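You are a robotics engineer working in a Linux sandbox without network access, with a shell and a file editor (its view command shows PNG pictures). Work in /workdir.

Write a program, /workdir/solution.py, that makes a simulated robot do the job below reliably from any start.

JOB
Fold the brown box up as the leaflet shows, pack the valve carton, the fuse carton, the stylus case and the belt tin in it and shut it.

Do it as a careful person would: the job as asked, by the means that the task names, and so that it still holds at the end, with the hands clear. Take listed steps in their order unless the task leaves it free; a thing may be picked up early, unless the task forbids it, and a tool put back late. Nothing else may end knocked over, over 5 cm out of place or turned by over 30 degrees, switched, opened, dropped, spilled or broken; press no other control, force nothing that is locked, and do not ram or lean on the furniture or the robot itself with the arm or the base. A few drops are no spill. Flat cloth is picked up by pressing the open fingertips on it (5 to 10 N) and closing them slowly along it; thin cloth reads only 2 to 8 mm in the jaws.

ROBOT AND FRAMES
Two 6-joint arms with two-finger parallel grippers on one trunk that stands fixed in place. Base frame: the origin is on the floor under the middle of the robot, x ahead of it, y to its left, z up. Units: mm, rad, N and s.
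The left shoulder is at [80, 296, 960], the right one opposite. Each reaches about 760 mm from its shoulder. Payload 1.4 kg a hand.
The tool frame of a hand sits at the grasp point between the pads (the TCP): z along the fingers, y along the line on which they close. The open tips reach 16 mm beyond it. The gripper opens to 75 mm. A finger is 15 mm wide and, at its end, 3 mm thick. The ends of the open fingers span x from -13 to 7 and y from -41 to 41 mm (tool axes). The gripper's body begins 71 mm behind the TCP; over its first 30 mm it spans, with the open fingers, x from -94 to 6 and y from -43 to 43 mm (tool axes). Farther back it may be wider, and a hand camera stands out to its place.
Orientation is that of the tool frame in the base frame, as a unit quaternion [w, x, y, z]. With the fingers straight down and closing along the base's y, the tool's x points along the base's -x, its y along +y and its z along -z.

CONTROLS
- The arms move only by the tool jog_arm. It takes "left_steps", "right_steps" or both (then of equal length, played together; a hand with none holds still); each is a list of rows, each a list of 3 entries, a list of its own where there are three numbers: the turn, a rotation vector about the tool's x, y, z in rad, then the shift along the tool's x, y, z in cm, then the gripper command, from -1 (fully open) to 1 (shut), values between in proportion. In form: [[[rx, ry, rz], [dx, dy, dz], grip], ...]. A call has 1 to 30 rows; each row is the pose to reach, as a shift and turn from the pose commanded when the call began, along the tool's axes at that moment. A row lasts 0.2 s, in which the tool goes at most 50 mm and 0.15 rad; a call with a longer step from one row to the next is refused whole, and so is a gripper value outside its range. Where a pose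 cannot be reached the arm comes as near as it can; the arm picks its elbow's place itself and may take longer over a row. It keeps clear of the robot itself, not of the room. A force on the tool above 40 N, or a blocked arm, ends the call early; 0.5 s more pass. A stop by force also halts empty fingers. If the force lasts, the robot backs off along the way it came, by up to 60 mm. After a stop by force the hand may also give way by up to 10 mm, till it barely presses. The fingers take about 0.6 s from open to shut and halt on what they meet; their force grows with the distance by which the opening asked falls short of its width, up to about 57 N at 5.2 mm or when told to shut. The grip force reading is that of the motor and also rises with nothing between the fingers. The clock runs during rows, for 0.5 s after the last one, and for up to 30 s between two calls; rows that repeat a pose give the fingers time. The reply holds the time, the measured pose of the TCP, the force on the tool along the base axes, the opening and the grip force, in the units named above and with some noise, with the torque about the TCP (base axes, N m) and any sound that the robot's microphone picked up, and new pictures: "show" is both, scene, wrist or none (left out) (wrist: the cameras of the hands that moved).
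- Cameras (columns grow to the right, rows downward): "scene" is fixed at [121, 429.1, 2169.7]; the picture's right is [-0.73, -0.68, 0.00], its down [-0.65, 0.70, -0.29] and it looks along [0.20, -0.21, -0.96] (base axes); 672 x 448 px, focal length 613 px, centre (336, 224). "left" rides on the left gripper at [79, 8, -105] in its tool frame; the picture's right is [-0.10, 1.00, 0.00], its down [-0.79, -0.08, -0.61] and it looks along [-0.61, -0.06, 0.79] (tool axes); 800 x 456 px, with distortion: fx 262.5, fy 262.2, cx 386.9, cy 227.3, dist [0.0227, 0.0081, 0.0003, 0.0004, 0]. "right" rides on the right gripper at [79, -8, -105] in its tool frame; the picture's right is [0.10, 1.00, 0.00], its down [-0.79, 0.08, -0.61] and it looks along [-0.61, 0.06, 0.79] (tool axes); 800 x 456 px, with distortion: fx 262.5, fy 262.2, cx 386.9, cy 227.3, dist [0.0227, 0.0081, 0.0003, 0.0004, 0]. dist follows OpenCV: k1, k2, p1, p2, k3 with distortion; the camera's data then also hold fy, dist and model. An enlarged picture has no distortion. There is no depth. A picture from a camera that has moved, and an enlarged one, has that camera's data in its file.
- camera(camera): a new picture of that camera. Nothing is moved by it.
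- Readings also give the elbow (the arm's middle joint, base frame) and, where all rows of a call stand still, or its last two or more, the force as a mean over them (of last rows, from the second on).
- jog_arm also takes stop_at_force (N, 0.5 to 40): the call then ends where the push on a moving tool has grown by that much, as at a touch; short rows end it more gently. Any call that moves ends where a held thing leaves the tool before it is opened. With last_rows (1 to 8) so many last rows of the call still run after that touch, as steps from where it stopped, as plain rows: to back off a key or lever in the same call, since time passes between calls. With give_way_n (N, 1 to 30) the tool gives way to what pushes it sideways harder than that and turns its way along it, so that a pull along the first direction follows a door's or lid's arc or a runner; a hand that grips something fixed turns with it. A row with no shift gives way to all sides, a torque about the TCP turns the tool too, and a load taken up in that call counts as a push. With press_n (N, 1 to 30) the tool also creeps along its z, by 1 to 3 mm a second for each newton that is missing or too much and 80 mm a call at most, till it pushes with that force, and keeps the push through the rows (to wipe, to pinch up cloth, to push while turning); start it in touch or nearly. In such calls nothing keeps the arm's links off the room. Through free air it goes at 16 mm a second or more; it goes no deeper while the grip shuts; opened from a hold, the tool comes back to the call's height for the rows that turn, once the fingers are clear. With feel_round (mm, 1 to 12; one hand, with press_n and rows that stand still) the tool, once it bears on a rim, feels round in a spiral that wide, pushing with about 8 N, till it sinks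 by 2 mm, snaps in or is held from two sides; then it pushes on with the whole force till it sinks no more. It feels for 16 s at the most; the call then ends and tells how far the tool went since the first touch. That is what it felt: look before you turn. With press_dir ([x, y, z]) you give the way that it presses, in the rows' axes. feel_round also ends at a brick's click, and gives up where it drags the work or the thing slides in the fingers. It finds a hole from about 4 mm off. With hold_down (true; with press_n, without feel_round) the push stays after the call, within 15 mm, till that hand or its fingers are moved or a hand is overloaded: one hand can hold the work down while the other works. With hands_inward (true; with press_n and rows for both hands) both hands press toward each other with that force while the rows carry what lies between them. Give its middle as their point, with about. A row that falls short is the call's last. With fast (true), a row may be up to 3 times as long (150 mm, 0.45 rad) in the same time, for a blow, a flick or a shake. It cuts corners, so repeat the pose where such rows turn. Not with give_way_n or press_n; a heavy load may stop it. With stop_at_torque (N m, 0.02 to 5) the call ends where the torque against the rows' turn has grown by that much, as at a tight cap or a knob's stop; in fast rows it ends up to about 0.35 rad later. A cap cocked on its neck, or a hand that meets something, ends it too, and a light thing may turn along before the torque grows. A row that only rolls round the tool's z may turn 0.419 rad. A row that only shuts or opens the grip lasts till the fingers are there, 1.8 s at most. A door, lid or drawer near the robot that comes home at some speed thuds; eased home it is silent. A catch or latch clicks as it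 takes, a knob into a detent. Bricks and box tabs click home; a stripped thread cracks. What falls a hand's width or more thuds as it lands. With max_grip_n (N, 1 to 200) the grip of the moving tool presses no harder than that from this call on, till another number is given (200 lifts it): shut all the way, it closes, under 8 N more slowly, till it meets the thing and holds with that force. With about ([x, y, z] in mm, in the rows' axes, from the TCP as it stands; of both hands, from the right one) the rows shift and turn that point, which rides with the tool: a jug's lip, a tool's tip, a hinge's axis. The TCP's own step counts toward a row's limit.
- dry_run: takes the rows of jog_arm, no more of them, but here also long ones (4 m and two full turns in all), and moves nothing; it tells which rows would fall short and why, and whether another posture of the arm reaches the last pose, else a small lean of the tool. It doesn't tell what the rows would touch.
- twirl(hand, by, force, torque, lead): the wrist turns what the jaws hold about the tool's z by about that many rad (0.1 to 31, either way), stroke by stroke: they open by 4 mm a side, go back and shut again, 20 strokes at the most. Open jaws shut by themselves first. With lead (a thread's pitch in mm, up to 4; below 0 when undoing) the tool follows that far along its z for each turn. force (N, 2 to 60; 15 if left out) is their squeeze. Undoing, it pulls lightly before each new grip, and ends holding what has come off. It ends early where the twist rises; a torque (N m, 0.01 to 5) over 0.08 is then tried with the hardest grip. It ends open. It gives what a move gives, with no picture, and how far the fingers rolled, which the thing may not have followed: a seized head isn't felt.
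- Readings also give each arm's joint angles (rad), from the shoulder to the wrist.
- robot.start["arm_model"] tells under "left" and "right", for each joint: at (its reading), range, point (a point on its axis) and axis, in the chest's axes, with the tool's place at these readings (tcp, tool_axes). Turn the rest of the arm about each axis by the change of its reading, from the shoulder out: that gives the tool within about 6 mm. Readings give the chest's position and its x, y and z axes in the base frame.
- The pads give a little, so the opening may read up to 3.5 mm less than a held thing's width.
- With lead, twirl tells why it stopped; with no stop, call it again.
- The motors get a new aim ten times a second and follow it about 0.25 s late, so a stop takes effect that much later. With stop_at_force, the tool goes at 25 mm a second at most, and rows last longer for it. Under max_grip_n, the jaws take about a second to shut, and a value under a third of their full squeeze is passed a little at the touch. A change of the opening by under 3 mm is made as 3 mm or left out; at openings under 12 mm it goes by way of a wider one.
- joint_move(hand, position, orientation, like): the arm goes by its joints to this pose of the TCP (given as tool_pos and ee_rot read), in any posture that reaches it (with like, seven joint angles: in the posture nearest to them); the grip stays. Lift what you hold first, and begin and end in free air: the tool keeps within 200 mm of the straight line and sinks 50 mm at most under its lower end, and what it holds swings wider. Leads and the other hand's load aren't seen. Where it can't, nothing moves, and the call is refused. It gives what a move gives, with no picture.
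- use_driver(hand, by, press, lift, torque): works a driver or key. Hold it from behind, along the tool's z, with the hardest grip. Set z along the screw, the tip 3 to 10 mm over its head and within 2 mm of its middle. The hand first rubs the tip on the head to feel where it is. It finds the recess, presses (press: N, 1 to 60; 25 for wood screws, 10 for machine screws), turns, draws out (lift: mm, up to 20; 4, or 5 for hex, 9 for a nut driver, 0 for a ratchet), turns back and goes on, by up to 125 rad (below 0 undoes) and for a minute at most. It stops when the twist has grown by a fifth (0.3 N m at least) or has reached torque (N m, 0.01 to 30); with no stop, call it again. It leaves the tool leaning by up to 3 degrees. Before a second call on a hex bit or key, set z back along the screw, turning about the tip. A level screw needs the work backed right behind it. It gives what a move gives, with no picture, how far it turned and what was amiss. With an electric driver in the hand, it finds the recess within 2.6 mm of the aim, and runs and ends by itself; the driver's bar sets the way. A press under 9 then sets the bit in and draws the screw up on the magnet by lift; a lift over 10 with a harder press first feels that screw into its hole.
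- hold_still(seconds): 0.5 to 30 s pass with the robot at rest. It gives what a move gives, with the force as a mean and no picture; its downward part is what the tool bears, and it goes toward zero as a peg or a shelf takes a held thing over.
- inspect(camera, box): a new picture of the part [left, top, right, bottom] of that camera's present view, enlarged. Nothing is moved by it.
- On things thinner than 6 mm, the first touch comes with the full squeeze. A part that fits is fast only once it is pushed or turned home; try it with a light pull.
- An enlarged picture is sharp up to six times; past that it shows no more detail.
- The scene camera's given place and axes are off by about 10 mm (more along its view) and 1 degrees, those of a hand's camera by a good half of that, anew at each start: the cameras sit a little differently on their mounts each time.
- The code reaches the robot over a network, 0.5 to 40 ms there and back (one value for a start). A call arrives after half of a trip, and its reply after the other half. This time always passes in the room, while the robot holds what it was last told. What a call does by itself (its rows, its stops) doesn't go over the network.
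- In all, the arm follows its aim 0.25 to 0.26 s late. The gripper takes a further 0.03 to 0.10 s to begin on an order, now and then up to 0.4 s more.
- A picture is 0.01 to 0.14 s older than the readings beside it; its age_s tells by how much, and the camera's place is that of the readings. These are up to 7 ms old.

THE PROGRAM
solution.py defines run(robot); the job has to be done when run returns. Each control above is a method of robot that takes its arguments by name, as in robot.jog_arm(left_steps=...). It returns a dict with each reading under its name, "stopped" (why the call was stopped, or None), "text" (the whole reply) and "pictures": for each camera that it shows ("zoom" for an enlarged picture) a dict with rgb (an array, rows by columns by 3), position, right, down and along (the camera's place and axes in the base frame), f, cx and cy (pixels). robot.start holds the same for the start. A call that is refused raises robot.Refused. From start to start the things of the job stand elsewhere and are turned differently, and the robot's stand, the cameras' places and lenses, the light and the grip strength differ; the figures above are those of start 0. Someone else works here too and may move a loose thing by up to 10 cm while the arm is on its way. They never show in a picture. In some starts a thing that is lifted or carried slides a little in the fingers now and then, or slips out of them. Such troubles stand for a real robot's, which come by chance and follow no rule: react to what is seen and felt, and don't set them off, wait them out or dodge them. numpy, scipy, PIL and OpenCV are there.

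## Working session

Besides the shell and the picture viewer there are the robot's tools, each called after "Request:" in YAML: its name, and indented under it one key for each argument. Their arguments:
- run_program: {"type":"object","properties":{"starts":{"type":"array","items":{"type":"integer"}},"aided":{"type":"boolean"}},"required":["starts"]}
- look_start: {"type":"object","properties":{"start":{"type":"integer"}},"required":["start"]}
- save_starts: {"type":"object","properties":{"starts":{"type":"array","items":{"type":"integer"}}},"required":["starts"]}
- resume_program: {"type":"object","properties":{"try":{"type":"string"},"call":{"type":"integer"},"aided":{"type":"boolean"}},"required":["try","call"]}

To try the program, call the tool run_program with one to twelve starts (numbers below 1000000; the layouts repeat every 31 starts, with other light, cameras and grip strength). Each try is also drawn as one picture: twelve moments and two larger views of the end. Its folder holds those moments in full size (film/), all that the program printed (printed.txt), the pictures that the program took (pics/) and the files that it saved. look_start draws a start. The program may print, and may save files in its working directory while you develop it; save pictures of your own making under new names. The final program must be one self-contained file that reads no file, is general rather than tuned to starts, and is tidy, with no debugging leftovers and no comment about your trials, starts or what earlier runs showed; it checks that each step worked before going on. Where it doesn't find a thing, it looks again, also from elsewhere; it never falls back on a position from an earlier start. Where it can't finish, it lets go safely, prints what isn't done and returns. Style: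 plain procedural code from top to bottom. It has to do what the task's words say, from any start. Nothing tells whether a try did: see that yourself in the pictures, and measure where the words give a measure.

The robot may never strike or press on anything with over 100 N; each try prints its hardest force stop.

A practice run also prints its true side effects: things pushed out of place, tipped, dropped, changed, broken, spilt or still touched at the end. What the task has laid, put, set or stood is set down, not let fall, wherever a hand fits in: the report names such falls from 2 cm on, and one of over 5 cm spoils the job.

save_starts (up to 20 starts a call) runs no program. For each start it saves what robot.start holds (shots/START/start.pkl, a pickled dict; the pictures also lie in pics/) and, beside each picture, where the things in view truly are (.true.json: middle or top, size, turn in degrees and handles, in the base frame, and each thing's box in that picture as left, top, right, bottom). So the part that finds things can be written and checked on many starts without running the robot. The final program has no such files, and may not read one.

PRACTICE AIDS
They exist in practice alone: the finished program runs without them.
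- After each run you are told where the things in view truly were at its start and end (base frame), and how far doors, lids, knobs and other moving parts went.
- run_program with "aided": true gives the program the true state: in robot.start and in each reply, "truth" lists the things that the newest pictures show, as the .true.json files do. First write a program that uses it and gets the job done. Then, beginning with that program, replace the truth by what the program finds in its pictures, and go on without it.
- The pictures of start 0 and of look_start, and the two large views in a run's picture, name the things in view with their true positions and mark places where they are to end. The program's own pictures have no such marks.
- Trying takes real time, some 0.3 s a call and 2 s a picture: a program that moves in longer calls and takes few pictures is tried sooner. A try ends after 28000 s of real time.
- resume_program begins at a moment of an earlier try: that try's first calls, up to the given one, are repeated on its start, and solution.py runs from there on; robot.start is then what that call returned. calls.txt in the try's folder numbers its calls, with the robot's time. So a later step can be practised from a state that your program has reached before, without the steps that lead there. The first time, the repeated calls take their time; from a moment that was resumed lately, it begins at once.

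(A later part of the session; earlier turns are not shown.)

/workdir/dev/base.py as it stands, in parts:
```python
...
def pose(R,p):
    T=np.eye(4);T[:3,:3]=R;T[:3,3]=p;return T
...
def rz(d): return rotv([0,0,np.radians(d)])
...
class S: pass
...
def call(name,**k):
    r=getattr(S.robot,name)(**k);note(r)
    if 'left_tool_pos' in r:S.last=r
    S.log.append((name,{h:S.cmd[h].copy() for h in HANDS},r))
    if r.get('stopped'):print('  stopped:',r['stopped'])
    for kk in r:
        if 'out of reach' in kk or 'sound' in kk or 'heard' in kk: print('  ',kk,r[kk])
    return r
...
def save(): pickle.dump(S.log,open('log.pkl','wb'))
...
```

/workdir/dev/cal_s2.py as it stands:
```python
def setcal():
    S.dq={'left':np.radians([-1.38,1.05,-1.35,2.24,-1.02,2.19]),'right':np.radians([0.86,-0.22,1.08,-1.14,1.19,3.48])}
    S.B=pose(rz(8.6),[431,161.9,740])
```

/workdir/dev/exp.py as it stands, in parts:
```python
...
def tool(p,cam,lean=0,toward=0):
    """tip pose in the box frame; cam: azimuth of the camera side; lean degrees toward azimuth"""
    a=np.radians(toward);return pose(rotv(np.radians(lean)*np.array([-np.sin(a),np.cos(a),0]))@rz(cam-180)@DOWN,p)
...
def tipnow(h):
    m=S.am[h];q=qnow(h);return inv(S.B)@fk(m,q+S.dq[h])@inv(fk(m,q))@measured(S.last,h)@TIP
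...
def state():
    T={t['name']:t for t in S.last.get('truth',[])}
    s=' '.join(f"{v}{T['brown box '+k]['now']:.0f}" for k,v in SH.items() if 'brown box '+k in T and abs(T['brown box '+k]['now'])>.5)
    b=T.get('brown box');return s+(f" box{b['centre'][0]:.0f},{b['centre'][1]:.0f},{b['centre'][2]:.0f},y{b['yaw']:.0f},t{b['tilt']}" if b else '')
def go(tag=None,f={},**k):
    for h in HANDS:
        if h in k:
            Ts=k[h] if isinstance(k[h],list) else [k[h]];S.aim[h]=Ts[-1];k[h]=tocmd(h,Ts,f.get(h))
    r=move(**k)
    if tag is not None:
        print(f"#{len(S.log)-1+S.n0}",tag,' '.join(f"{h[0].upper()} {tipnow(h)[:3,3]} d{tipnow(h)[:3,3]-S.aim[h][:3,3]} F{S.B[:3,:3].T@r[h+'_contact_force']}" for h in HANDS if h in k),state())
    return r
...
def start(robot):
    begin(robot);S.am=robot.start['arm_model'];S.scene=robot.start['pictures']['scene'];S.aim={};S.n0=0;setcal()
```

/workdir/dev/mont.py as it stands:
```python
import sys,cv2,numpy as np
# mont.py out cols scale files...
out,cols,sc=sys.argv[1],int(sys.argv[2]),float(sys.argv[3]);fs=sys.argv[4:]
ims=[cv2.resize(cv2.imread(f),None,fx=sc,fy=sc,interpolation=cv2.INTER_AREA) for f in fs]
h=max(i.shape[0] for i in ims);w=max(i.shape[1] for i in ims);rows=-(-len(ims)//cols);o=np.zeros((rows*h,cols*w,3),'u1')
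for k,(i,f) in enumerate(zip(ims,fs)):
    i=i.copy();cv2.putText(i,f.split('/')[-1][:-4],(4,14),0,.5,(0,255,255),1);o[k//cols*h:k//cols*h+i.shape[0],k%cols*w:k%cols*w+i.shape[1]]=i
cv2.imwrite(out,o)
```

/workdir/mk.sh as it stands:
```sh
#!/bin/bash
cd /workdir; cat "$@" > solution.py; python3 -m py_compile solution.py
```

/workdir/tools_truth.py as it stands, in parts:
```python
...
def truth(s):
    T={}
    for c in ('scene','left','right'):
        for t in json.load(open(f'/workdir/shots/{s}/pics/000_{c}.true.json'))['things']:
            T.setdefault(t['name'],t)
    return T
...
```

Request:
run_program:
  starts: [2]
  aided: true

```text
start 2: the program ran to its end; ended at 46 s after 23 calls; force stops 0; side effects: spares box is still touched; picture: runs/009_start2/film.png
truly, at the start (base frame, mm): brown box middle [432.0, 160.0, 741.0], turned 8.0 degrees; valve carton middle [302.0, -117.0, 762.0], turned -84.0 degrees; brown box inside top [432.0, 162.0, 743.0], turned 8.0 degrees; fuse carton middle [371.0, -142.0, 762.0], turned -99.0 degrees; stylus case middle [442.0, -107.0, 760.0], turned -78.0 degrees; belt tin middle [516.0, -137.0, 759.0], turned -90.0 degrees; brown box left side middle [313.0, 143.0, 741.0], turned to 0.0 degrees (shut 90.0, open 0.0); brown box left front ear middle [327.0, 49.0, 741.0], turned to -0.0 degrees (shut 90.0, open 0.0); brown box left back ear middle [300.0, 235.0, 741.0], turned to 0.0 degrees (shut 90.0, open 0.0); brown box front wall middle [446.0, 68.0, 741.0], turned to -0.0 degrees (shut 90.0, open 0.0); brown box wall top middle [449.0, 40.0, 741.0], turned to -0.0 degrees (shut 90.0, open 0.0); brown box back wall middle [419.0, 252.0, 741.0], turned to -0.0 degrees (shut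 90.0, open 0.0); brown box inner wall middle [453.0, 14.0, 741.0], turned to -0.0 degrees (shut 90.0, open 0.0); brown box left lid wing middle [298.0, 327.0, 741.0], turned to 0.0 degrees (shut 90.0, open 0.0); putty tin middle [520.0, -375.0, 757.0], turned -100.0 degrees; brown box lid middle [407.0, 339.0, 741.0], turned to -0.0 degrees (shut 90.0, open 0.0)
truly, at the end (base frame, mm): brown box middle [433.0, 161.0, 741.0], turned 8.0 degrees; valve carton middle [302.0, -117.0, 762.0], turned -84.0 degrees; brown box inside top [433.0, 162.0, 743.0], turned 8.0 degrees; stylus case middle [442.0, -107.0, 760.0], turned -78.0 degrees; belt tin middle [516.0, -137.0, 759.0], turned -90.0 degrees; brown box left back ear middle [301.0, 236.0, 742.0], turned to 0.0 degrees (shut 90.0, open 0.0); brown box front wall middle [446.0, 68.0, 742.0], turned to 0.0 degrees (shut 90.0, open 0.0); brown box left side middle [314.0, 144.0, 742.0], turned to -0.0 degrees (shut 90.0, open 0.0); brown box right front ear middle [566.0, 83.0, 742.0], turned to 0.0 degrees (shut 90.0, open 0.0); brown box wall top middle [450.0, 41.0, 742.0], turned to -0.0 degrees (shut 90.0, open 0.0); brown box right side middle [553.0, 177.0, 742.0], turned to 0.1 degrees (shut 90.0, open 0.0); brown box inner wall middle [454.0, 15.0, 742.0], turned to -0.0 degrees (shut 90.0, open 0.0); brown box left lid wing middle [299.0, 328.0, 742.0], turned to -0.0 degrees (shut 90.0, open 0.0); brown box back wall middle [421.0, 253.0, 742.0], turned to 0.0 degrees (shut 90.0, open 0.0); brown box left front ear middle [327.0, 50.0, 742.0], turned to 0.0 degrees (shut 90.0, open 0.0); brown box right back ear middle [540.0, 269.0, 742.0], turned to 0.0 degrees (shut 90.0, open 0.0)
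truly, parts that move: brown box left side turns from 90 (shut) to 0 (open) degrees: 0 at the start, 0 to 0 on the way, -0 at the end; brown box left front ear turns from 90 (shut) to 0 (open) degrees: -0 at the start, -0 to -0 on the way, 0 at the end; brown box left back ear turns from 90 (shut) to 0 (open) degrees: 0 at the start, 0 to 0 on the way, 0 at the end; brown box front wall turns from 90 (shut) to 0 (open) degrees: -0 at the start, -0 to -0 on the way, 0 at the end; brown box wall top turns from 90 (shut) to 0 (open) degrees: -0 at the start, -0 to -0 on the way, -0 at the end; brown box back wall turns from 90 (shut) to 0 (open) degrees: -0 at the start, -0 to -0 on the way, 0 at the end; brown box inner wall turns from 90 (shut) to 0 (open) degrees: -0 at the start, -0 to -0 on the way, -0 at the end; brown box left lid wing turns from 90 (shut) to 0 (open) degrees: 0 at the start, 0 to 0 on the way, -0 at the end
#1 above L [-149.1   44.7   41.9] d[-0.1 -0.3  1.9] F[-1.1 -0.1  1.7] R [ 61.8 -42.6  42.7] d[1.8 2.4 2.7] F[-3.  -0.7  0.8]  box432,160,741,y8,t0
#2 near L [-150.9   46.7    6.3] d[-1.9  1.7 -1.7] F[ 0.2 -0.7  1.4] R [ 58.1 -45.1   8. ] d[-1.9 -0.1 -2. ] F[-0.3 -0.5  0.5]  box432,160,741,y8,t0
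#3 press R [ 56.3 -47.6   1.7] d[-3.7 -2.6 -2.3] F[-2.5 -1.4 11.6]  box432,160,741,y8,t0
#4 land L [-151.1   46.9    4.5] d[-2.1  1.9  3.5] F[-7.5  5.1 18.4]  box432,160,741,y8,t0
#5 in L [-148.8   48.3    5.3] d[-2.8  3.3  0.7] F[-7.9  2.3 12.3]  box433,160,741,y8,t0
#6 in L [-148.4   48.4    5.5] d[-2.4  3.4  1. ] F[-7.   1.8  9.7]  box433,160,741,y8,t0
#7 arc5 L [-128.6   38.9   18.1] d[17.2 -6.1  9.4] F[ 0.5  0.2 -4. ]  box433,161,741,y8,t0
#8 arc10 L [-125.9   40.1   22.9] d[19.3 -4.9 10.1] F[ 0.5 -0.1 -1.6]  box433,161,741,y8,t0
#9 arc20 L [-122.7   38.1   32.8] d[20.3 -6.9 11.8] F[-1.2  0.5 -0.4]  box433,161,741,y8,t0
#10 arc30 L [-123.    42.3   37.5] d[16.4 -2.7  9. ] F[-0.  -0.7 -0.6]  box433,161,741,y8,t0
#11 arc45 L [-117.6   43.8   45.4] d[13.9 -1.2  6.9] F[-0.6 -0.2 -1.4]  box433,161,741,y8,t0
#12 arc60 L [-114.    45.4   48.5] d[7.2 0.4 2.4] F[-0.9  0.4  0.2]  box433,161,741,y8,t0
#13 push L [-103.7   44.4   29.8] d[ 1.3 -0.6 -0.2] F[ 1.1 -2.9 -1.6]  box433,161,741,y8,t0
#14 push L [-95.7  44.7  29.2] d[-0.7 -0.3 -0.8] F[-1.4  0.5 -0.6]  box433,161,741,y8,t0
#15 push L [-84.5  45.7  30.3] d[0.5 0.7 0.3] F[-0.6  1.   0.2]  box433,161,741,y8,t0
#16 push L [-74.9  45.2  29.1] d[ 0.1  0.2 -0.9] F[-1.9  0.1 -0.1]  box433,161,741,y8,t0
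#18 back L [-85.3  45.2  29.6] d[-0.3  0.2 -0.4] F[ 2.  -0.2 -0.9]  box433,161,741,y8,t0
#19 back L [-95.9  45.5  29.3] d[-0.9  0.5 -0.7] F[ 1.4  0.4 -0.5]  box433,161,741,y8,t0
#20 back L [-110.6   45.8   29.9] d[-0.6  0.8 -0.1] F[ 0.5 -0.7 -0.8]  box433,161,741,y8,t0
#21 back L [-130.7   46.3   29.6] d[-0.7  1.3 -0.4] F[-0.2 -1.4  2.4]  box433,161,741,y8,t0
 box433,161,741,y8,t0
 box433,161,741,y8,t0
```

```bash
cd /workdir; head -12 $(ls -d runs/* | tail -1)/printed.txt
```

```text
#1 above L [-149.1   44.7   41.9] d[-0.1 -0.3  1.9] F[-1.1 -0.1  1.7] R [ 61.8 -42.6  42.7] d[1.8 2.4 2.7] F[-3.  -0.7  0.8]  box432,160,741,y8,t0
#2 near L [-150.9   46.7    6.3] d[-1.9  1.7 -1.7] F[ 0.2 -0.7  1.4] R [ 58.1 -45.1   8. ] d[-1.9 -0.1 -2. ] F[-0.3 -0.5  0.5]  box432,160,741,y8,t0
#3 press R [ 56.3 -47.6   1.7] d[-3.7 -2.6 -2.3] F[-2.5 -1.4 11.6]  box432,160,741,y8,t0
#4 land L [-151.1   46.9    4.5] d[-2.1  1.9  3.5] F[-7.5  5.1 18.4]  box432,160,741,y8,t0
#5 in L [-148.8   48.3    5.3] d[-2.8  3.3  0.7] F[-7.9  2.3 12.3]  box433,160,741,y8,t0
#6 in L [-148.4   48.4    5.5] d[-2.4  3.4  1. ] F[-7.   1.8  9.7]  box433,160,741,y8,t0
#7 arc5 L [-128.6   38.9   18.1] d[17.2 -6.1  9.4] F[ 0.5  0.2 -4. ]  box433,161,741,y8,t0
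#8 arc10 L [-125.9   40.1   22.9] d[19.3 -4.9 10.1] F[ 0.5 -0.1 -1.6]  box433,161,741,y8,t0
#9 arc20 L [-122.7   38.1   32.8] d[20.3 -6.9 11.8] F[-1.2  0.5 -0.4]  box433,161,741,y8,t0
#10 arc30 L [-123.    42.3   37.5] d[16.4 -2.7  9. ] F[-0.  -0.7 -0.6]  box433,161,741,y8,t0
#11 arc45 L [-117.6   43.8   45.4] d[13.9 -1.2  6.9] F[-0.6 -0.2 -1.4]  box433,161,741,y8,t0
#12 arc60 L [-114.    45.4   48.5] d[7.2 0.4 2.4] F[-0.9  0.4  0.2]  box433,161,741,y8,t0
```

```bash
cd /workdir; ls runs/009_start2/pics; python3 -c "
import cv2
im=cv2.imread('runs/009_start2/pics/006_left.png');cv2.imwrite('pics/m.png',cv2.resize(im[130:300,290:520],None,fx=4,fy=4,interpolation=cv2.INTER_CUBIC))"
```

```text
000_left.json
000_left.png
000_right.json
000_right.png
000_scene.json
000_scene.png
006_left.json
006_left.png
006_scene.json
006_scene.png
010_left.json
010_left.png
013_left.json
013_left.png
020_left.json
020_left.png
```

View /workdir/pics/m.png

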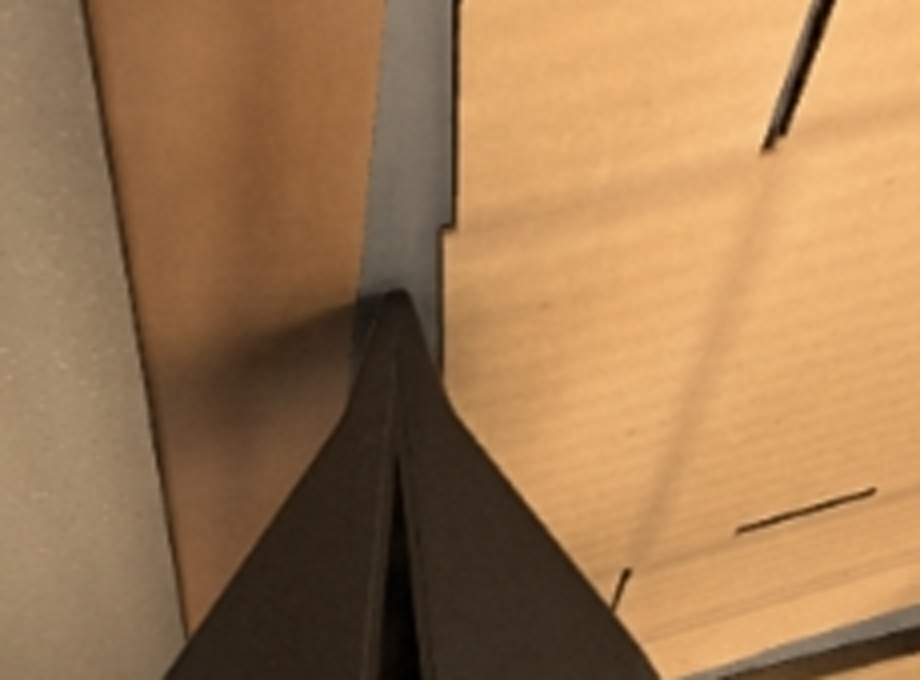

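```bash
cd /workdir; cat > dev/e4.py <<'E'
def run(robot):
    start(robot)
    def P(xi,zi,g,phi):   # inner fingertip at (xi,zi), lean phi toward +x
        a=np.radians(phi);return tool([xi-g/2*np.cos(a),10,zi+g/2*np.sin(a)],90,phi,0)
    xi=-77
    go('above',left=P(xi,40,73,-2),gap=73,hold=2)
    go('near',left=P(xi,8,73,-2),v=10,hold=2)
    go('land',left=P(xi,4,73,-2),f={'left':[0,0,-5]},v=3,hold=2,show='wrist')
    z=tipnow('left')[2,3]+1.3;print(z)
    go('pinch',left=P(xi,z,68,-2),f={'left':[0,0,-6]},gap=0,v=1,hold=8,opts={'max_grip_n':4},show='wrist');print(S.last['left_finger_gap'],S.last['left_gripper_force'])
    g=S.last['left_finger_gap'];d=g-48;xi=-96.5+d
    for th in (5,10,20,30,45,60):
        c,s=np.cos(np.radians(th)),np.sin(np.radians(th));g=np.hypot(d+48*c,48*s);phi=np.degrees(np.arctan2(48*s,d+48*c))-2
        go(f'th{th} g{g:.1f} phi{phi:.0f}',left=P(xi,z,g,phi),f={'left':[0,0,-6]},v=3,hold=2,show='wrist' if th in (20,60) else None);print(S.last['left_finger_gap'],S.last['left_gripper_force'])
    go('open',left=P(xi,z,75,phi),f={'left':[0,0,-6]},gap=75,hold=3)
    go('up',left=P(xi,z+20,75,phi),hold=3,show='wrist')
    for i in range(2):call('hold_still',seconds=5);print(state())
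    save()
E
./mk.sh dev/base.py dev/cal_s2.py dev/exp.py dev/e4.py
```

```text
(no output)
```

Request:
run_program:
  starts: [2]
  aided: true

```text
start 2: the program ran to its end; ended at 34 s after 14 calls; force stops 0; side effects: none; picture: runs/010_start2/film.png
truly, at the start (base frame, mm): brown box middle [432.0, 160.0, 741.0], turned 8.0 degrees; valve carton middle [302.0, -117.0, 762.0], turned -84.0 degrees; brown box inside top [432.0, 162.0, 743.0], turned 8.0 degrees; fuse carton middle [371.0, -142.0, 762.0], turned -99.0 degrees; stylus case middle [442.0, -107.0, 760.0], turned -78.0 degrees; belt tin middle [516.0, -137.0, 759.0], turned -90.0 degrees; brown box left side middle [313.0, 143.0, 741.0], turned to 0.0 degrees (shut 90.0, open 0.0); brown box left front ear middle [327.0, 49.0, 741.0], turned to -0.0 degrees (shut 90.0, open 0.0); brown box left back ear middle [300.0, 235.0, 741.0], turned to 0.0 degrees (shut 90.0, open 0.0); brown box front wall middle [446.0, 68.0, 741.0], turned to -0.0 degrees (shut 90.0, open 0.0); brown box wall top middle [449.0, 40.0, 741.0], turned to -0.0 degrees (shut 90.0, open 0.0); brown box back wall middle [419.0, 252.0, 741.0], turned to -0.0 degrees (shut 90.0, open 0.0); brown box inner wall middle [453.0, 14.0, 741.0], turned to -0.0 degrees (shut 90.0, open 0.0); brown box left lid wing middle [298.0, 327.0, 741.0], turned to 0.0 degrees (shut 90.0, open 0.0); putty tin middle [520.0, -375.0, 757.0], turned -100.0 degrees; brown box lid middle [407.0, 339.0, 741.0], turned to -0.0 degrees (shut 90.0, open 0.0)
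truly, at the end (base frame, mm): brown box middle [426.0, 156.0, 741.0], turned 8.0 degrees; valve carton middle [302.0, -117.0, 762.0], turned -84.0 degrees; brown box inside top [425.0, 158.0, 743.0], turned 8.0 degrees; fuse carton middle [371.0, -142.0, 762.0], turned -99.0 degrees; stylus case middle [442.0, -107.0, 760.0], turned -78.0 degrees; belt tin middle [516.0, -137.0, 759.0], turned -90.0 degrees; brown box left side middle [306.0, 140.0, 742.0], turned to 0.4 degrees (shut 90.0, open 0.0); brown box left back ear middle [294.0, 232.0, 742.0], turned to 0.0 degrees (shut 90.0, open 0.0); brown box left front ear middle [319.0, 46.0, 742.0], turned to 0.0 degrees (shut 90.0, open 0.0); brown box back wall middle [413.0, 249.0, 742.0], turned to 0.0 degrees (shut 90.0, open 0.0); brown box front wall middle [438.0, 64.0, 742.0], turned to -0.0 degrees (shut 90.0, open 0.0); brown box wall top middle [442.0, 37.0, 742.0], turned to -0.0 degrees (shut 90.0, open 0.0); brown box inner wall middle [445.0, 10.0, 741.0], turned to 0.0 degrees (shut 90.0, open 0.0); brown box left lid wing middle [292.0, 324.0, 742.0], turned to 0.1 degrees (shut 90.0, open 0.0); brown box lid middle [402.0, 336.0, 742.0], turned to -0.0 degrees (shut 90.0, open 0.0); brown box right side middle [545.0, 172.0, 742.0], turned to 0.0 degrees (shut 90.0, open 0.0)
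truly, parts that move: brown box left side turns from 90 (shut) to 0 (open) degrees: 0 at the start, 0 to 1 on the way, 0.4 at the end; brown box left front ear turns from 90 (shut) to 0 (open) degrees: -0 at the start, -0 to -0 on the way, 0 at the end; brown box left back ear turns from 90 (shut) to 0 (open) degrees: 0 at the start, 0 to 0 on the way, 0 at the end; brown box front wall turns from 90 (shut) to 0 (open) degrees: -0 at the start, -0 to 0.2 on the way, -0 at the end; brown box wall top turns from 90 (shut) to 0 (open) degrees: -0 at the start, -0 to -0 on the way, -0 at the end; brown box back wall turns from 90 (shut) to 0 (open) degrees: -0 at the start, -0 to -0 on the way, 0 at the end; brown box inner wall turns from 90 (shut) to 0 (open) degrees: -0 at the start, -0 to -0 on the way, 0 at the end; brown box left lid wing turns from 90 (shut) to 0 (open) degrees: 0 at the start, 0 to 0.1 on the way, 0.1 at the end
#1 above L [-113.7   12.    38. ] d[-0.2  2.  -0.7] F[-0.5  0.4  1.5]  box432,160,741,y8,t0
#2 near L [-115.9   11.7    4.7] d[-2.4  1.7 -2. ] F[-0.7  0.5  0. ]  box432,160,741,y8,t0
#3 land L [-116.5   12.4    1.8] d[-3.   2.4 -0.9] F[-1.9  1.3  5.4]  box432,160,741,y8,t0
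3.125674527901695
#4 pinch L [-115.2   12.3    1.8] d[-4.2  2.3 -0.2] F[-2.5 -0.2  6. ] LS1 box432,159,741,y8,t0
60.7 2.0
#5 th5 g60.7 phi2 L [-115.    10.8    3.4] d[-0.9  0.8 -0.8] F[-2.5  4.4  5.8] LS1 box431,159,741,y8,t0
47.4 0.1
#6 th10 g60.5 phi6 L [-111.6   11.5    3.9] d[ 2.3  1.5 -2.3] F[-3.8  2.7  4.4] LS1 box426,157,741,y8,t0
26.3 0.0
#7 th20 g60.1 phi14 L [-111.7   11.4    3.1] d[ 1.3  1.4 -7.2] F[-2.   0.1  1.3]  box424,156,741,y7,t0
0.0 2.3
#8 th30 g59.3 phi22 L [-109.1    9.3    4.1] d[  2.2  -0.7 -10.1] F[-1.4  1.3 -0.2]  box424,156,741,y7,t0
0.0 2.2
#9 th45 g57.7 phi34 L [-102.9    8.6    6.3] d[  4.8  -1.4 -13. ] F[-0.6  0.5  0.8]  box424,156,741,y7,t0
0.0 1.8
  ik short left 16.4 [-102.9   10.    23.3] [ 0.4  1.2  1.1  1.5  1.2 -1.2]
#10 th60 g55.5 phi47 L [-93.1   6.    2.8] d[  9.7  -4.  -20.5] F[-2.3  0.3  1.4]  box424,156,741,y7,t0
0.0 2.2
  ik short left 11.3 [-109.6   10.    30.4] [ 0.4  1.1  1.2  1.5  1.2 -1.2]
#11 open L [-110.1    5.4   29.4] d[-0.5 -4.6 -0.9] F[-3.6  1.   4.7]  box426,156,741,y8,t0
  ik short left 26.0 [-109.6   10.    50.4] [ 0.4  1.1  1.2  1.5  1.2 -1.2]
#12 up L [-100.9    1.1   37.9] d[  8.6  -8.9 -12.5] F[ 0.1 -0.6 -1.3]  box426,156,741,y8,t0
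 box426,156,741,y8,t0
 box426,156,741,y8,t0
```

```bash
cd /workdir; cat > dev/crop.py <<'E'
import sys,cv2,numpy as np
# crop.py x0 y0 x1 y1 scale cols files
x0,y0,x1,y1=map(int,sys.argv[1:5]);sc=float(sys.argv[5]);cols=int(sys.argv[6]);fs=sys.argv[7:]
ims=[cv2.resize(cv2.imread(f)[y0:y1,x0:x1],None,fx=sc,fy=sc,interpolation=cv2.INTER_CUBIC) for f in fs]
h,w=ims[0].shape[:2];o=np.zeros((-(-len(ims)//cols)*h,cols*w,3),'u1')
for k,(i,f) in enumerate(zip(ims,fs)):
    cv2.putText(i,f.split('/')[-1][:-4],(4,14),0,.5,(0,255,255),1);o[k//cols*h:k//cols*h+h,k%cols*w:k%cols*w+w]=i
cv2.imwrite('/workdir/pics/m.png',o)
E
python3 dev/crop.py 250 120 550 280 2.2 2 $(ls runs/010_start2/pics/*left.png | sed -n 2,5p)
```

```text
(no output)
```

View /workdir/pics/m.png

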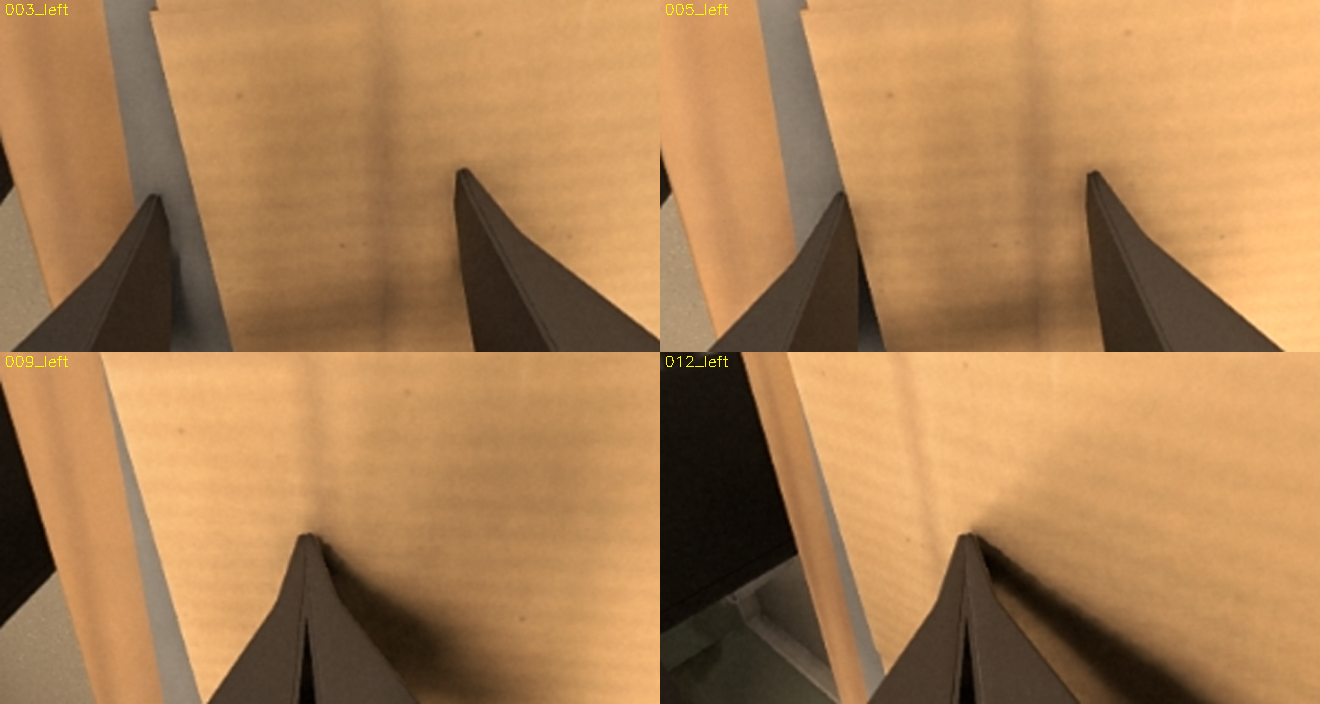

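```bash
cd /workdir; cat > dev/e4.py <<'E'
def run(robot):
    start(robot)
    def P(xi,zi,g,phi):   # inner fingertip at (xi,zi), lean phi toward +x
        a=np.radians(phi);return tool([xi-g/2*np.cos(a),10,zi+g/2*np.sin(a)],90,phi,0)
    def st():
        T=tipnow('left');print('    gap',S.last['left_finger_gap'],'gf',S.last['left_gripper_force'],'y',T[:3,1]*57.3,[t['now'] for t in S.last['truth'] if t['name']=='brown box left side'])
    xi=-75;N=14
    go('above',left=P(xi,40,73,-3),gap=73,hold=2)
    go('near',left=P(xi,8,73,-3),v=10,hold=2)
    go('land',left=P(xi,4,73,-3),f={'left':[0,0,-5]},v=3,hold=2);st()
    z=tipnow('left')[2,3]+1.3;print(z)
    go('pinch',left=P(xi,z,68,-3),f={'left':[0,0,-8]},gap=0,v=1,hold=4,opts={'max_grip_n':9},show='wrist');st()
    g=S.last['left_finger_gap'];d=g-48;xi=-96.5+d
    go('press',left=P(xi,z,g,-3),f={'left':[0,0,-N]},v=1,hold=2);st()
    for th in (1,2,3,4,6,8,10,15,20,30,45):
        c,s=np.cos(np.radians(th)),np.sin(np.radians(th));g=np.hypot(d+48*c,48*s);phi=np.degrees(np.arctan2(48*s,d+48*c))-3
        go(f'th{th} g{g:.1f} phi{phi:.0f}',left=P(xi,z,g,phi),f={'left':[0,0,-N]},v=3,hold=1,show='wrist' if th in (20,45) else None);st()
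        if S.last['left_finger_gap']<40:break
    go('open',left=P(xi,z,75,phi),f={'left':[0,0,-6]},gap=75,hold=3)
    go('up',left=P(xi,z+20,75,phi),hold=3,show='wrist')
    for i in range(2):call('hold_still',seconds=5);print(state())
    save()
E
./mk.sh dev/base.py dev/cal_s2.py dev/exp.py dev/e4.py
```

```text
(no output)
```

Request:
run_program:
  starts: [2]
  aided: true

```text
start 2: the program ran to its end; ended at 37 s after 18 calls; force stops 0; side effects: none; picture: runs/011_start2/film.png
truly, at the start (base frame, mm): brown box middle [432.0, 160.0, 741.0], turned 8.0 degrees; valve carton middle [302.0, -117.0, 762.0], turned -84.0 degrees; brown box inside top [432.0, 162.0, 743.0], turned 8.0 degrees; fuse carton middle [371.0, -142.0, 762.0], turned -99.0 degrees; stylus case middle [442.0, -107.0, 760.0], turned -78.0 degrees; belt tin middle [516.0, -137.0, 759.0], turned -90.0 degrees; brown box left side middle [313.0, 143.0, 741.0], turned to 0.0 degrees (shut 90.0, open 0.0); brown box left front ear middle [327.0, 49.0, 741.0], turned to -0.0 degrees (shut 90.0, open 0.0); brown box left back ear middle [300.0, 235.0, 741.0], turned to 0.0 degrees (shut 90.0, open 0.0); brown box front wall middle [446.0, 68.0, 741.0], turned to -0.0 degrees (shut 90.0, open 0.0); brown box wall top middle [449.0, 40.0, 741.0], turned to -0.0 degrees (shut 90.0, open 0.0); brown box back wall middle [419.0, 252.0, 741.0], turned to -0.0 degrees (shut 90.0, open 0.0); brown box inner wall middle [453.0, 14.0, 741.0], turned to -0.0 degrees (shut 90.0, open 0.0); brown box left lid wing middle [298.0, 327.0, 741.0], turned to 0.0 degrees (shut 90.0, open 0.0); putty tin middle [520.0, -375.0, 757.0], turned -100.0 degrees; brown box lid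 middle [407.0, 339.0, 741.0], turned to -0.0 degrees (shut 90.0, open 0.0)
truly, at the end (base frame, mm): brown box middle [435.0, 160.0, 741.0], turned 8.0 degrees; valve carton middle [302.0, -117.0, 762.0], turned -84.0 degrees; brown box inside top [435.0, 162.0, 743.0], turned 8.0 degrees; fuse carton middle [371.0, -142.0, 762.0], turned -99.0 degrees; stylus case middle [442.0, -107.0, 760.0], turned -78.0 degrees; belt tin middle [516.0, -137.0, 759.0], turned -90.0 degrees; brown box left side middle [315.0, 143.0, 742.0], turned to 1.2 degrees (shut 90.0, open 0.0); brown box left back ear middle [302.0, 234.0, 742.0], turned to 0.1 degrees (shut 90.0, open 0.0); brown box left front ear middle [329.0, 49.0, 742.0], turned to 0.0 degrees (shut 90.0, open 0.0); brown box back wall middle [422.0, 252.0, 742.0], turned to 0.0 degrees (shut 90.0, open 0.0); brown box front wall middle [448.0, 68.0, 742.0], turned to 0.1 degrees (shut 90.0, open 0.0); brown box wall top middle [452.0, 40.0, 742.0], turned to -0.0 degrees (shut 90.0, open 0.0); brown box inner wall middle [456.0, 14.0, 742.0], turned to -0.0 degrees (shut 90.0, open 0.0); brown box lid middle [409.0, 339.0, 742.0], turned to -0.0 degrees (shut 90.0, open 0.0); brown box right side middle [554.0, 177.0, 742.0], turned to 0.0 degrees (shut 90.0, open 0.0); brown box right back ear middle [541.0, 269.0, 742.0], turned to 0.1 degrees (shut 90.0, open 0.0)
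truly, parts that move: brown box left side turns from 90 (shut) to 0 (open) degrees: 0 at the start, 0 to 12.8 on the way, 1.2 at the end; brown box left front ear turns from 90 (shut) to 0 (open) degrees: -0 at the start, -0 to -0 on the way, 0 at the end; brown box left back ear turns from 90 (shut) to 0 (open) degrees: 0 at the start, 0 to 0.1 on the way, 0.1 at the end; brown box front wall turns from 90 (shut) to 0 (open) degrees: -0 at the start, -0 to 0.2 on the way, 0.1 at the end; brown box wall top turns from 90 (shut) to 0 (open) degrees: -0 at the start, -0 to -0 on the way, -0 at the end; brown box back wall turns from 90 (shut) to 0 (open) degrees: -0 at the start, -0 to 0.1 on the way, 0 at the end; brown box inner wall turns from 90 (shut) to 0 (open) degrees: -0 at the start, -0 to -0 on the way, -0 at the end; brown box left lid wing turns from 90 (shut) to 0 (open) degrees: 0 at the start, 0 to 0 on the way, 0 at the end
#1 above L [-112.1   11.9   36.8] d[-0.7  1.9 -1.3] F[-0.3  0.3  1.5]  box432,160,741,y8,t0
#2 near L [-112.8   11.     5. ] d[-1.3  1.  -1.1] F[ 0.3 -0.1  0.3]  box432,160,741,y8,t0
#3 land L [-114.4   11.1    1.3] d[-3.   1.1 -0.8] F[-1.8  1.5  6.3]  box432,160,741,y8,t0
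    gap 75.1 gf 0.1 y [57.3 -0.1  2.2] [0.0]
2.6112029666752674
#4 pinch L [-113.1   11.5    0.9] d[-4.2  1.5  0.1] F[-4.1  0.7  9.3]  box432,160,741,y8,t0
    gap 63.3 gf 9.1 y [57.3  0.1  2.1] [0.5]
#5 press L [-116.6    9.8    0.7] d[-3.8 -0.2 -0.3] F[ 0.2 -0.4 13.6]  box433,160,741,y8,t0
    gap 57.7 gf 6.1 y [57.2  0.   2.5] [0.1]
#6 th1 g63.3 phi-2 L [-116.    10.8    0.6] d[-3.2  0.8 -0.8] F[-2.2 -0.1 12.7] LS1 box433,160,741,y8,t0
    gap 57.7 gf 6.2 y [57.3  0.3  1.8] [0.8]
#7 th2 g63.3 phi-1 L [-115.9   10.8    0.9] d[-3.   0.8 -0.9] F[-3.1 -0.5 13.8] LS2 box433,160,741,y8,t0
    gap 57.7 gf 6.1 y [57.3  0.3  1.2] [1.5]
#8 th3 g63.3 phi-1 L [-115.8   11.     1.1] d[-3.   1.  -1.1] F[-2.5  0.7 13. ] LS2 box433,160,741,y8,t0
    gap 57.4 gf 5.9 y [57.3  0.3  0.6] [2.2]
#9 th4 g63.3 phi0 L [-115.8   11.3    1.8] d[-2.9  1.3 -0.8] F[-3.   1.2 11.2] LS3 box433,160,741,y8,t0
    gap 57.4 gf 5.6 y [57.3  0.1 -0.2] [3.1]
#10 th6 g63.2 phi2 L [-115.6   11.4    2.4] d[-2.8  1.4 -1.1] F[-3.8  1.1 13.7] LS5 box433,160,741,y8,t0
    gap 57.4 gf 5.9 y [57.3  0.2 -1.9] [5.1]
#11 th8 g63.2 phi3 L [-116.8   11.1    3.3] d[-4.1  1.1 -1. ] F[-2.1 -0.4 13.1] LS7 box434,160,741,y8,t0
    gap 52.9 gf 7.8 y [57.2  0.2 -3.9] [7.1]
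#12 th10 g63.1 phi5 L [-116.8   11.1    3.9] d[-4.1  1.1 -1.3] F[-3.1  0.6 12.6] LS8 box434,160,741,y8,t0
    gap 52.9 gf 7.5 y [57.1  0.2 -5.1] [8.5]
#13 th15 g62.9 phi8 L [-116.3   11.7    5.4] d[-4.   1.7 -1.8] F[-3.  -0.5 12.1] LS13 box434,160,741,y8,t0
    gap 52.5 gf 6.5 y [56.6  0.1 -8.9] [12.8]
#14 th20 g62.6 phi12 L [-114.3   11.3    6. ] d[-2.5  1.3 -3.3] F[-2.6  3.3 11. ] LS1 box435,160,741,y8,t0
    gap 38.5 gf 0.0 y [ 55.9   0.  -12.8] [1.1]
#15 open L [-130.3   12.2   12. ] d[-12.5   2.2   1.5] F[-0.3 -2.3  4.9] LS1 box435,160,741,y8,t0
#16 up L [-118.8   12.    32. ] d[-1.   2.   1.4] F[-0.4 -0.4 -0.2] LS1 box435,160,741,y8,t0
LS1 box435,160,741,y8,t0
LS1 box435,160,741,y8,t0
```

```bash
cd /workdir; python3 - <<'E'
s=open('dev/e4.py').read()
s=s.replace("xi=-75;N=14","xi=-74;N=25").replace("f={'left':[0,0,-5]},v=3,hold=2);st()","f={'left':[0,0,-N]},v=3,hold=2);st()").replace("f={'left':[0,0,-8]},gap=0,v=1,hold=4,opts={'max_grip_n':9}","f={'left':[0,0,-N]},gap=0,v=1,hold=4,opts={'max_grip_n':11}")
s=s.replace("(1,2,3,4,6,8,10,15,20,30,45)","(5,10,15,20,25,30,35,40,45,50)").replace("v=3,hold=1,show","v=3,hold=0,show")
s=s.replace("    go('press',left=P(xi,z,g,-3),f={'left':[0,0,-N]},v=1,hold=2);st()\n","")
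open('dev/e4.py','w').write(s)
E
./mk.sh dev/base.py dev/cal_s2.py dev/exp.py dev/e4.py
```

```text
(no output)
```

Request:
run_program:
  starts: [2]
  aided: true

```text
start 2: the program ran to its end; ended at 41 s after 17 calls; force stops 0; side effects: none; picture: runs/012_start2/film.png
truly, at the start (base frame, mm): brown box middle [432.0, 160.0, 741.0], turned 8.0 degrees; valve carton middle [302.0, -117.0, 762.0], turned -84.0 degrees; brown box inside top [432.0, 162.0, 743.0], turned 8.0 degrees; fuse carton middle [371.0, -142.0, 762.0], turned -99.0 degrees; stylus case middle [442.0, -107.0, 760.0], turned -78.0 degrees; belt tin middle [516.0, -137.0, 759.0], turned -90.0 degrees; brown box left side middle [313.0, 143.0, 741.0], turned to 0.0 degrees (shut 90.0, open 0.0); brown box left front ear middle [327.0, 49.0, 741.0], turned to -0.0 degrees (shut 90.0, open 0.0); brown box left back ear middle [300.0, 235.0, 741.0], turned to 0.0 degrees (shut 90.0, open 0.0); brown box front wall middle [446.0, 68.0, 741.0], turned to -0.0 degrees (shut 90.0, open 0.0); brown box wall top middle [449.0, 40.0, 741.0], turned to -0.0 degrees (shut 90.0, open 0.0); brown box back wall middle [419.0, 252.0, 741.0], turned to -0.0 degrees (shut 90.0, open 0.0); brown box inner wall middle [453.0, 14.0, 741.0], turned to -0.0 degrees (shut 90.0, open 0.0); brown box left lid wing middle [298.0, 327.0, 741.0], turned to 0.0 degrees (shut 90.0, open 0.0); putty tin middle [520.0, -375.0, 757.0], turned -100.0 degrees; brown box lid middle [407.0, 339.0, 741.0], turned to -0.0 degrees (shut 90.0, open 0.0)
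truly, at the end (base frame, mm): brown box middle [429.0, 159.0, 741.0], turned 8.0 degrees; valve carton middle [302.0, -117.0, 762.0], turned -84.0 degrees; brown box inside top [429.0, 160.0, 743.0], turned 8.0 degrees; fuse carton middle [371.0, -142.0, 762.0], turned -99.0 degrees; stylus case middle [442.0, -107.0, 760.0], turned -78.0 degrees; belt tin middle [516.0, -137.0, 759.0], turned -90.0 degrees; brown box left side middle [310.0, 142.0, 747.0], turned to 13.7 degrees (shut 90.0, open 0.0); brown box left back ear middle [298.0, 234.0, 747.0], turned to 0.1 degrees (shut 90.0, open 0.0); brown box left front ear middle [324.0, 48.0, 747.0], turned to -0.0 degrees (shut 90.0, open 0.0); brown box back wall middle [416.0, 251.0, 742.0], turned to 0.0 degrees (shut 90.0, open 0.0); brown box front wall middle [442.0, 66.0, 742.0], turned to 0.1 degrees (shut 90.0, open 0.0); brown box wall top middle [446.0, 39.0, 742.0], turned to -0.0 degrees (shut 90.0, open 0.0); brown box inner wall middle [450.0, 12.0, 742.0], turned to -0.0 degrees (shut 90.0, open 0.0); brown box lid middle [404.0, 338.0, 742.0], turned to -0.0 degrees (shut 90.0, open 0.0); brown box right side middle [549.0, 175.0, 742.0], turned to 0.1 degrees (shut 90.0, open 0.0); brown box right back ear middle [536.0, 267.0, 742.0], turned to 0.0 degrees (shut 90.0, open 0.0)
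truly, parts that move: brown box left side turns from 90 (shut) to 0 (open) degrees: 0 at the start, 0 to 34.2 on the way, 13.7 at the end; brown box left front ear turns from 90 (shut) to 0 (open) degrees: -0 at the start, -0 to -0 on the way, -0 at the end; brown box left back ear turns from 90 (shut) to 0 (open) degrees: 0 at the start, 0 to 0.1 on the way, 0.1 at the end; brown box front wall turns from 90 (shut) to 0 (open) degrees: -0 at the start, -0 to 0.2 on the way, 0.1 at the end; brown box wall top turns from 90 (shut) to 0 (open) degrees: -0 at the start, -0 to -0 on the way, -0 at the end; brown box back wall turns from 90 (shut) to 0 (open) degrees: -0 at the start, -0 to 0.2 on the way, 0 at the end; brown box inner wall turns from 90 (shut) to 0 (open) degrees: -0 at the start, -0 to -0 on the way, -0 at the end; brown box left lid wing turns from 90 (shut) to 0 (open) degrees: 0 at the start, 0 to 0 on the way, 0 at the end
#1 above L [-110.8   11.8   37. ] d[-0.3  1.8 -1. ] F[-0.1  0.3  1.8]  box432,160,741,y8,t0
#2 near L [-111.4   11.8    4.5] d[-1.   1.8 -1.6] F[ 2.2 -3.9 -1.7]  box432,160,741,y8,t0
#3 land L [-115.8   11.4   -0.4] d[-5.3  1.4 -2.5] F[ 0.4 -0.8 22.9]  box432,160,741,y8,t0
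    gap 74.7 gf 0.1 y [57.3 -0.2  1.7] [0.1]
0.8609863877975592
#4 pinch L [-114.8   12.7   -0.7] d[-6.8  2.7  0.3] F[-2.7  1.8 25.1]  box430,159,741,y8,t0
    gap 68.1 gf 8.7 y [57.3 -0.1  1.8] [0.1]
#5 th5 g68.0 phi1 L [-114.4   13.1    0.7] d[-4.   3.1 -0.4] F[-4.2 -1.3 22.4] LS4 box430,159,741,y8,t0
    gap 68.1 gf 7.9 y [57.3 -0.1 -0.7] [3.8]
#6 th10 g67.9 phi4 L [-114.1   13.3    2.6] d[-3.8  3.3 -0.6] F[-4.8 -1.  21.7] LS9 box430,159,741,y8,t0
    gap 67.7 gf 7.0 y [57.1  0.  -4.3] [8.9]
#7 th15 g67.6 phi8 L [-113.4   13.7    4.4] d[-3.5  3.7 -1. ] F[-6.  -0.7 23. ] LS14 box430,160,741,y8,t0
    gap 67.3 gf 12.8 y [56.8 -0.  -7.6] [13.7]
#8 th20 g67.2 phi11 L [-112.5   14.1    6.5] d[-3.1  4.1 -0.8] F[-4.8  0.1 22.3] LS19 box430,160,741,y8,t0
    gap 67.0 gf 10.2 y [ 56.2  -0.1 -11.2] [19.2]
#9 th25 g66.8 phi15 L [-111.8   14.2    8.3] d[-3.1  4.2 -1. ] F[-4.7  1.2 22.2] LS24 box430,160,741,y8,t0
    gap 66.2 gf 7.5 y [ 55.4  -0.1 -14.7] [24.4]
#10 th30 g66.2 phi18 L [-111.1   14.5   10.2] d[-3.3  4.5 -1. ] F[-1.9 -0.6 21. ] LS29 box430,160,741,y8,t0
    gap 64.8 gf 8.3 y [ 54.4  -0.  -18. ] [29.1]
#11 th35 g65.5 phi22 L [-110.4   14.8   12. ] d[-3.6  4.8 -1.1] F[-2.  -1.4 19.3] LS34 box430,160,741,y8,t0
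    gap 62.5 gf 7.3 y [ 53.   -0.  -21.8] [34.2]
#12 th40 g64.7 phi25 L [-111.    15.1   12.5] d[-5.4  5.1 -2.2] F[-2.4  1.1 14.3] LS14 box432,160,741,y8,t0
    gap 55.1 gf 0.0 y [ 51.2  -0.1 -25.7] [13.7]
#13 th45 g63.8 phi29 L [-103.    15.     7.8] d[ 1.2  5.  -8.6] F[-4.   1.7 18.1] LS14 box430,159,741,y8,t0
    gap 32.2 gf 0.1 y [ 50.1  -1.  -27.8] [13.7]
#14 open L [-121.3   14.3   22.4] d[-12.1   4.3   3.3] F[ 1.3 -1.8  3.5] LS14 box429,159,741,y8,t0
#15 up L [-110.5   11.2   41.3] d[-1.4  1.2  2.1] F[-0.6  0.1 -0.8] LS14 box429,159,741,y8,t0
LS14 box429,159,741,y8,t0
LS14 box429,159,741,y8,t0
```

```bash
cd /workdir
cat > dev/flap.py <<'E'
def ang(name):
    v=[t['now'] for t in S.last['truth'] if t['name']=='brown box '+name];return v[0] if v else None
def resetbox():
    b=S.truth['brown box'];c=np.array(b['centre'][:2]);S.B=pose(rz(b['yaw']+.6),[c[0]-1,c[1]+1.9,740])
def flap(h,name,hinge,out,L,cam,final=114,tilt=25):
    u=np.array([np.cos(np.radians(out)),np.sin(np.radians(out)),0]);H=np.r_[hinge,0]
    def P(d,zi,g,phi):   # inner fingertip d inside the crease, leaning inward by phi
        a=np.radians(phi);return tool(H+u*(-d+g/2*np.cos(a))+[0,0,zi+g/2*np.sin(a)],cam,phi,out+180)
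    def st(tag):
        T=tipnow(h);y=T[:3,1]*np.sign(T[:3,1]@u);g=S.last[h+'_finger_gap'];i=T[:3,3]-y*g/2-H
        print(f"#{len(S.log)-1+S.n0} {tag} gap {g} gf {S.last[h+'_gripper_force']} phi {np.degrees(np.arcsin(y[2])):.1f} d {-i@u:.1f} zi {i[2]:.1f} F {S.B[:3,:3].T@S.last[h+'_contact_force']}",name,ang(name));return -i@u,i[2]
    d=75-L-7;N=24;F={h:[0,0,-N]}
    go(**{h:P(d,60,75,-2.5)},gap=75,hold=1,opts={'max_grip_n':200})
    go(**{h:P(d,8,75,-2.5)},v=15,hold=2)
    go(**{h:P(d,3,75,-2.5)},f=F,v=3,hold=2);d,z=st('land');z+=1
    rest=0
    for cyc,(t,grip) in enumerate(((20,11),(tilt,8),(tilt,8))):
        c0=L*np.cos(np.radians(rest));s0=L*np.sin(np.radians(rest));g=c0+d
        go(**{h:P(d,z,g,-2.5)},f=F,gap=0,v=1,hold=3,opts={'max_grip_n':grip});d,_=st('pinch');g=S.last[h+'_finger_gap']
        path=[];th=rest
        for phi in np.linspace(-2.5,t,7)[1:]:
            ths=np.radians(np.arange(rest,120,.25));a=np.radians(phi+2.5)
            k=np.argmin(abs(L*np.sin(ths)*np.cos(a)-(d+L*np.cos(ths))*np.sin(a)-s0));th=ths[k]
            g=(d+L*np.cos(th))*np.cos(a)+L*np.sin(th)*np.sin(a);path.append(P(d,z,g,phi))
        go(**{h:path},f=F,v=3);st(f'tilt th{np.degrees(th):.0f} g{g:.1f}')
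        d=20
        go(**{h:[P(d,z+6,75,t),P(d,z+6,75,-2.5)]},gap=75,v=10);st('open');rest=ang(name)
        if cyc<2:
            d=min(75-L*np.cos(np.radians(rest))-6,28);go(**{h:P(d,z,75,-2.5)},f=F,v=3,hold=1);d,_=st('land')
    g=L*np.cos(np.radians(rest))+8
    go(**{h:P(4,z+4,g,0)},gap=g,v=10,hold=1,opts={'max_grip_n':200});st('straddle')
    go(**{h:P(1.5,z+5,3,0)},gap=0,v=2,hold=4,opts={'max_grip_n':15});st('shut')
    G=lambda a:tool(H+[0,0,1.4]+(z+4)*(np.array([0,0,np.sin(np.radians(a))])+u*np.cos(np.radians(a))),cam,a-90,out+180)
    go(**{h:G(final)},f={h:[0,0,-2]},v=3,hold=1);st('over')
    go(**{h:G(90)},v=3,hold=1);st('back')
    go(**{h:G(90)},gap=30,hold=2)
    go(**{h:tool(H+[0,0,80],cam)},gap=30,hold=1);st('up');print(state())
E
cat > dev/e5.py <<'E'
def run(robot):
    start(robot)
    flap('left','left side',[-96.5,10],180,48,90)
    resetbox()
    flap('left','right side',[96.5,10],0,48,90)
    call('camera',camera='left')
    save()
E
./mk.sh dev/base.py dev/cal_s2.py dev/exp.py dev/flap.py dev/e5.py
```

```text
(no output)
```

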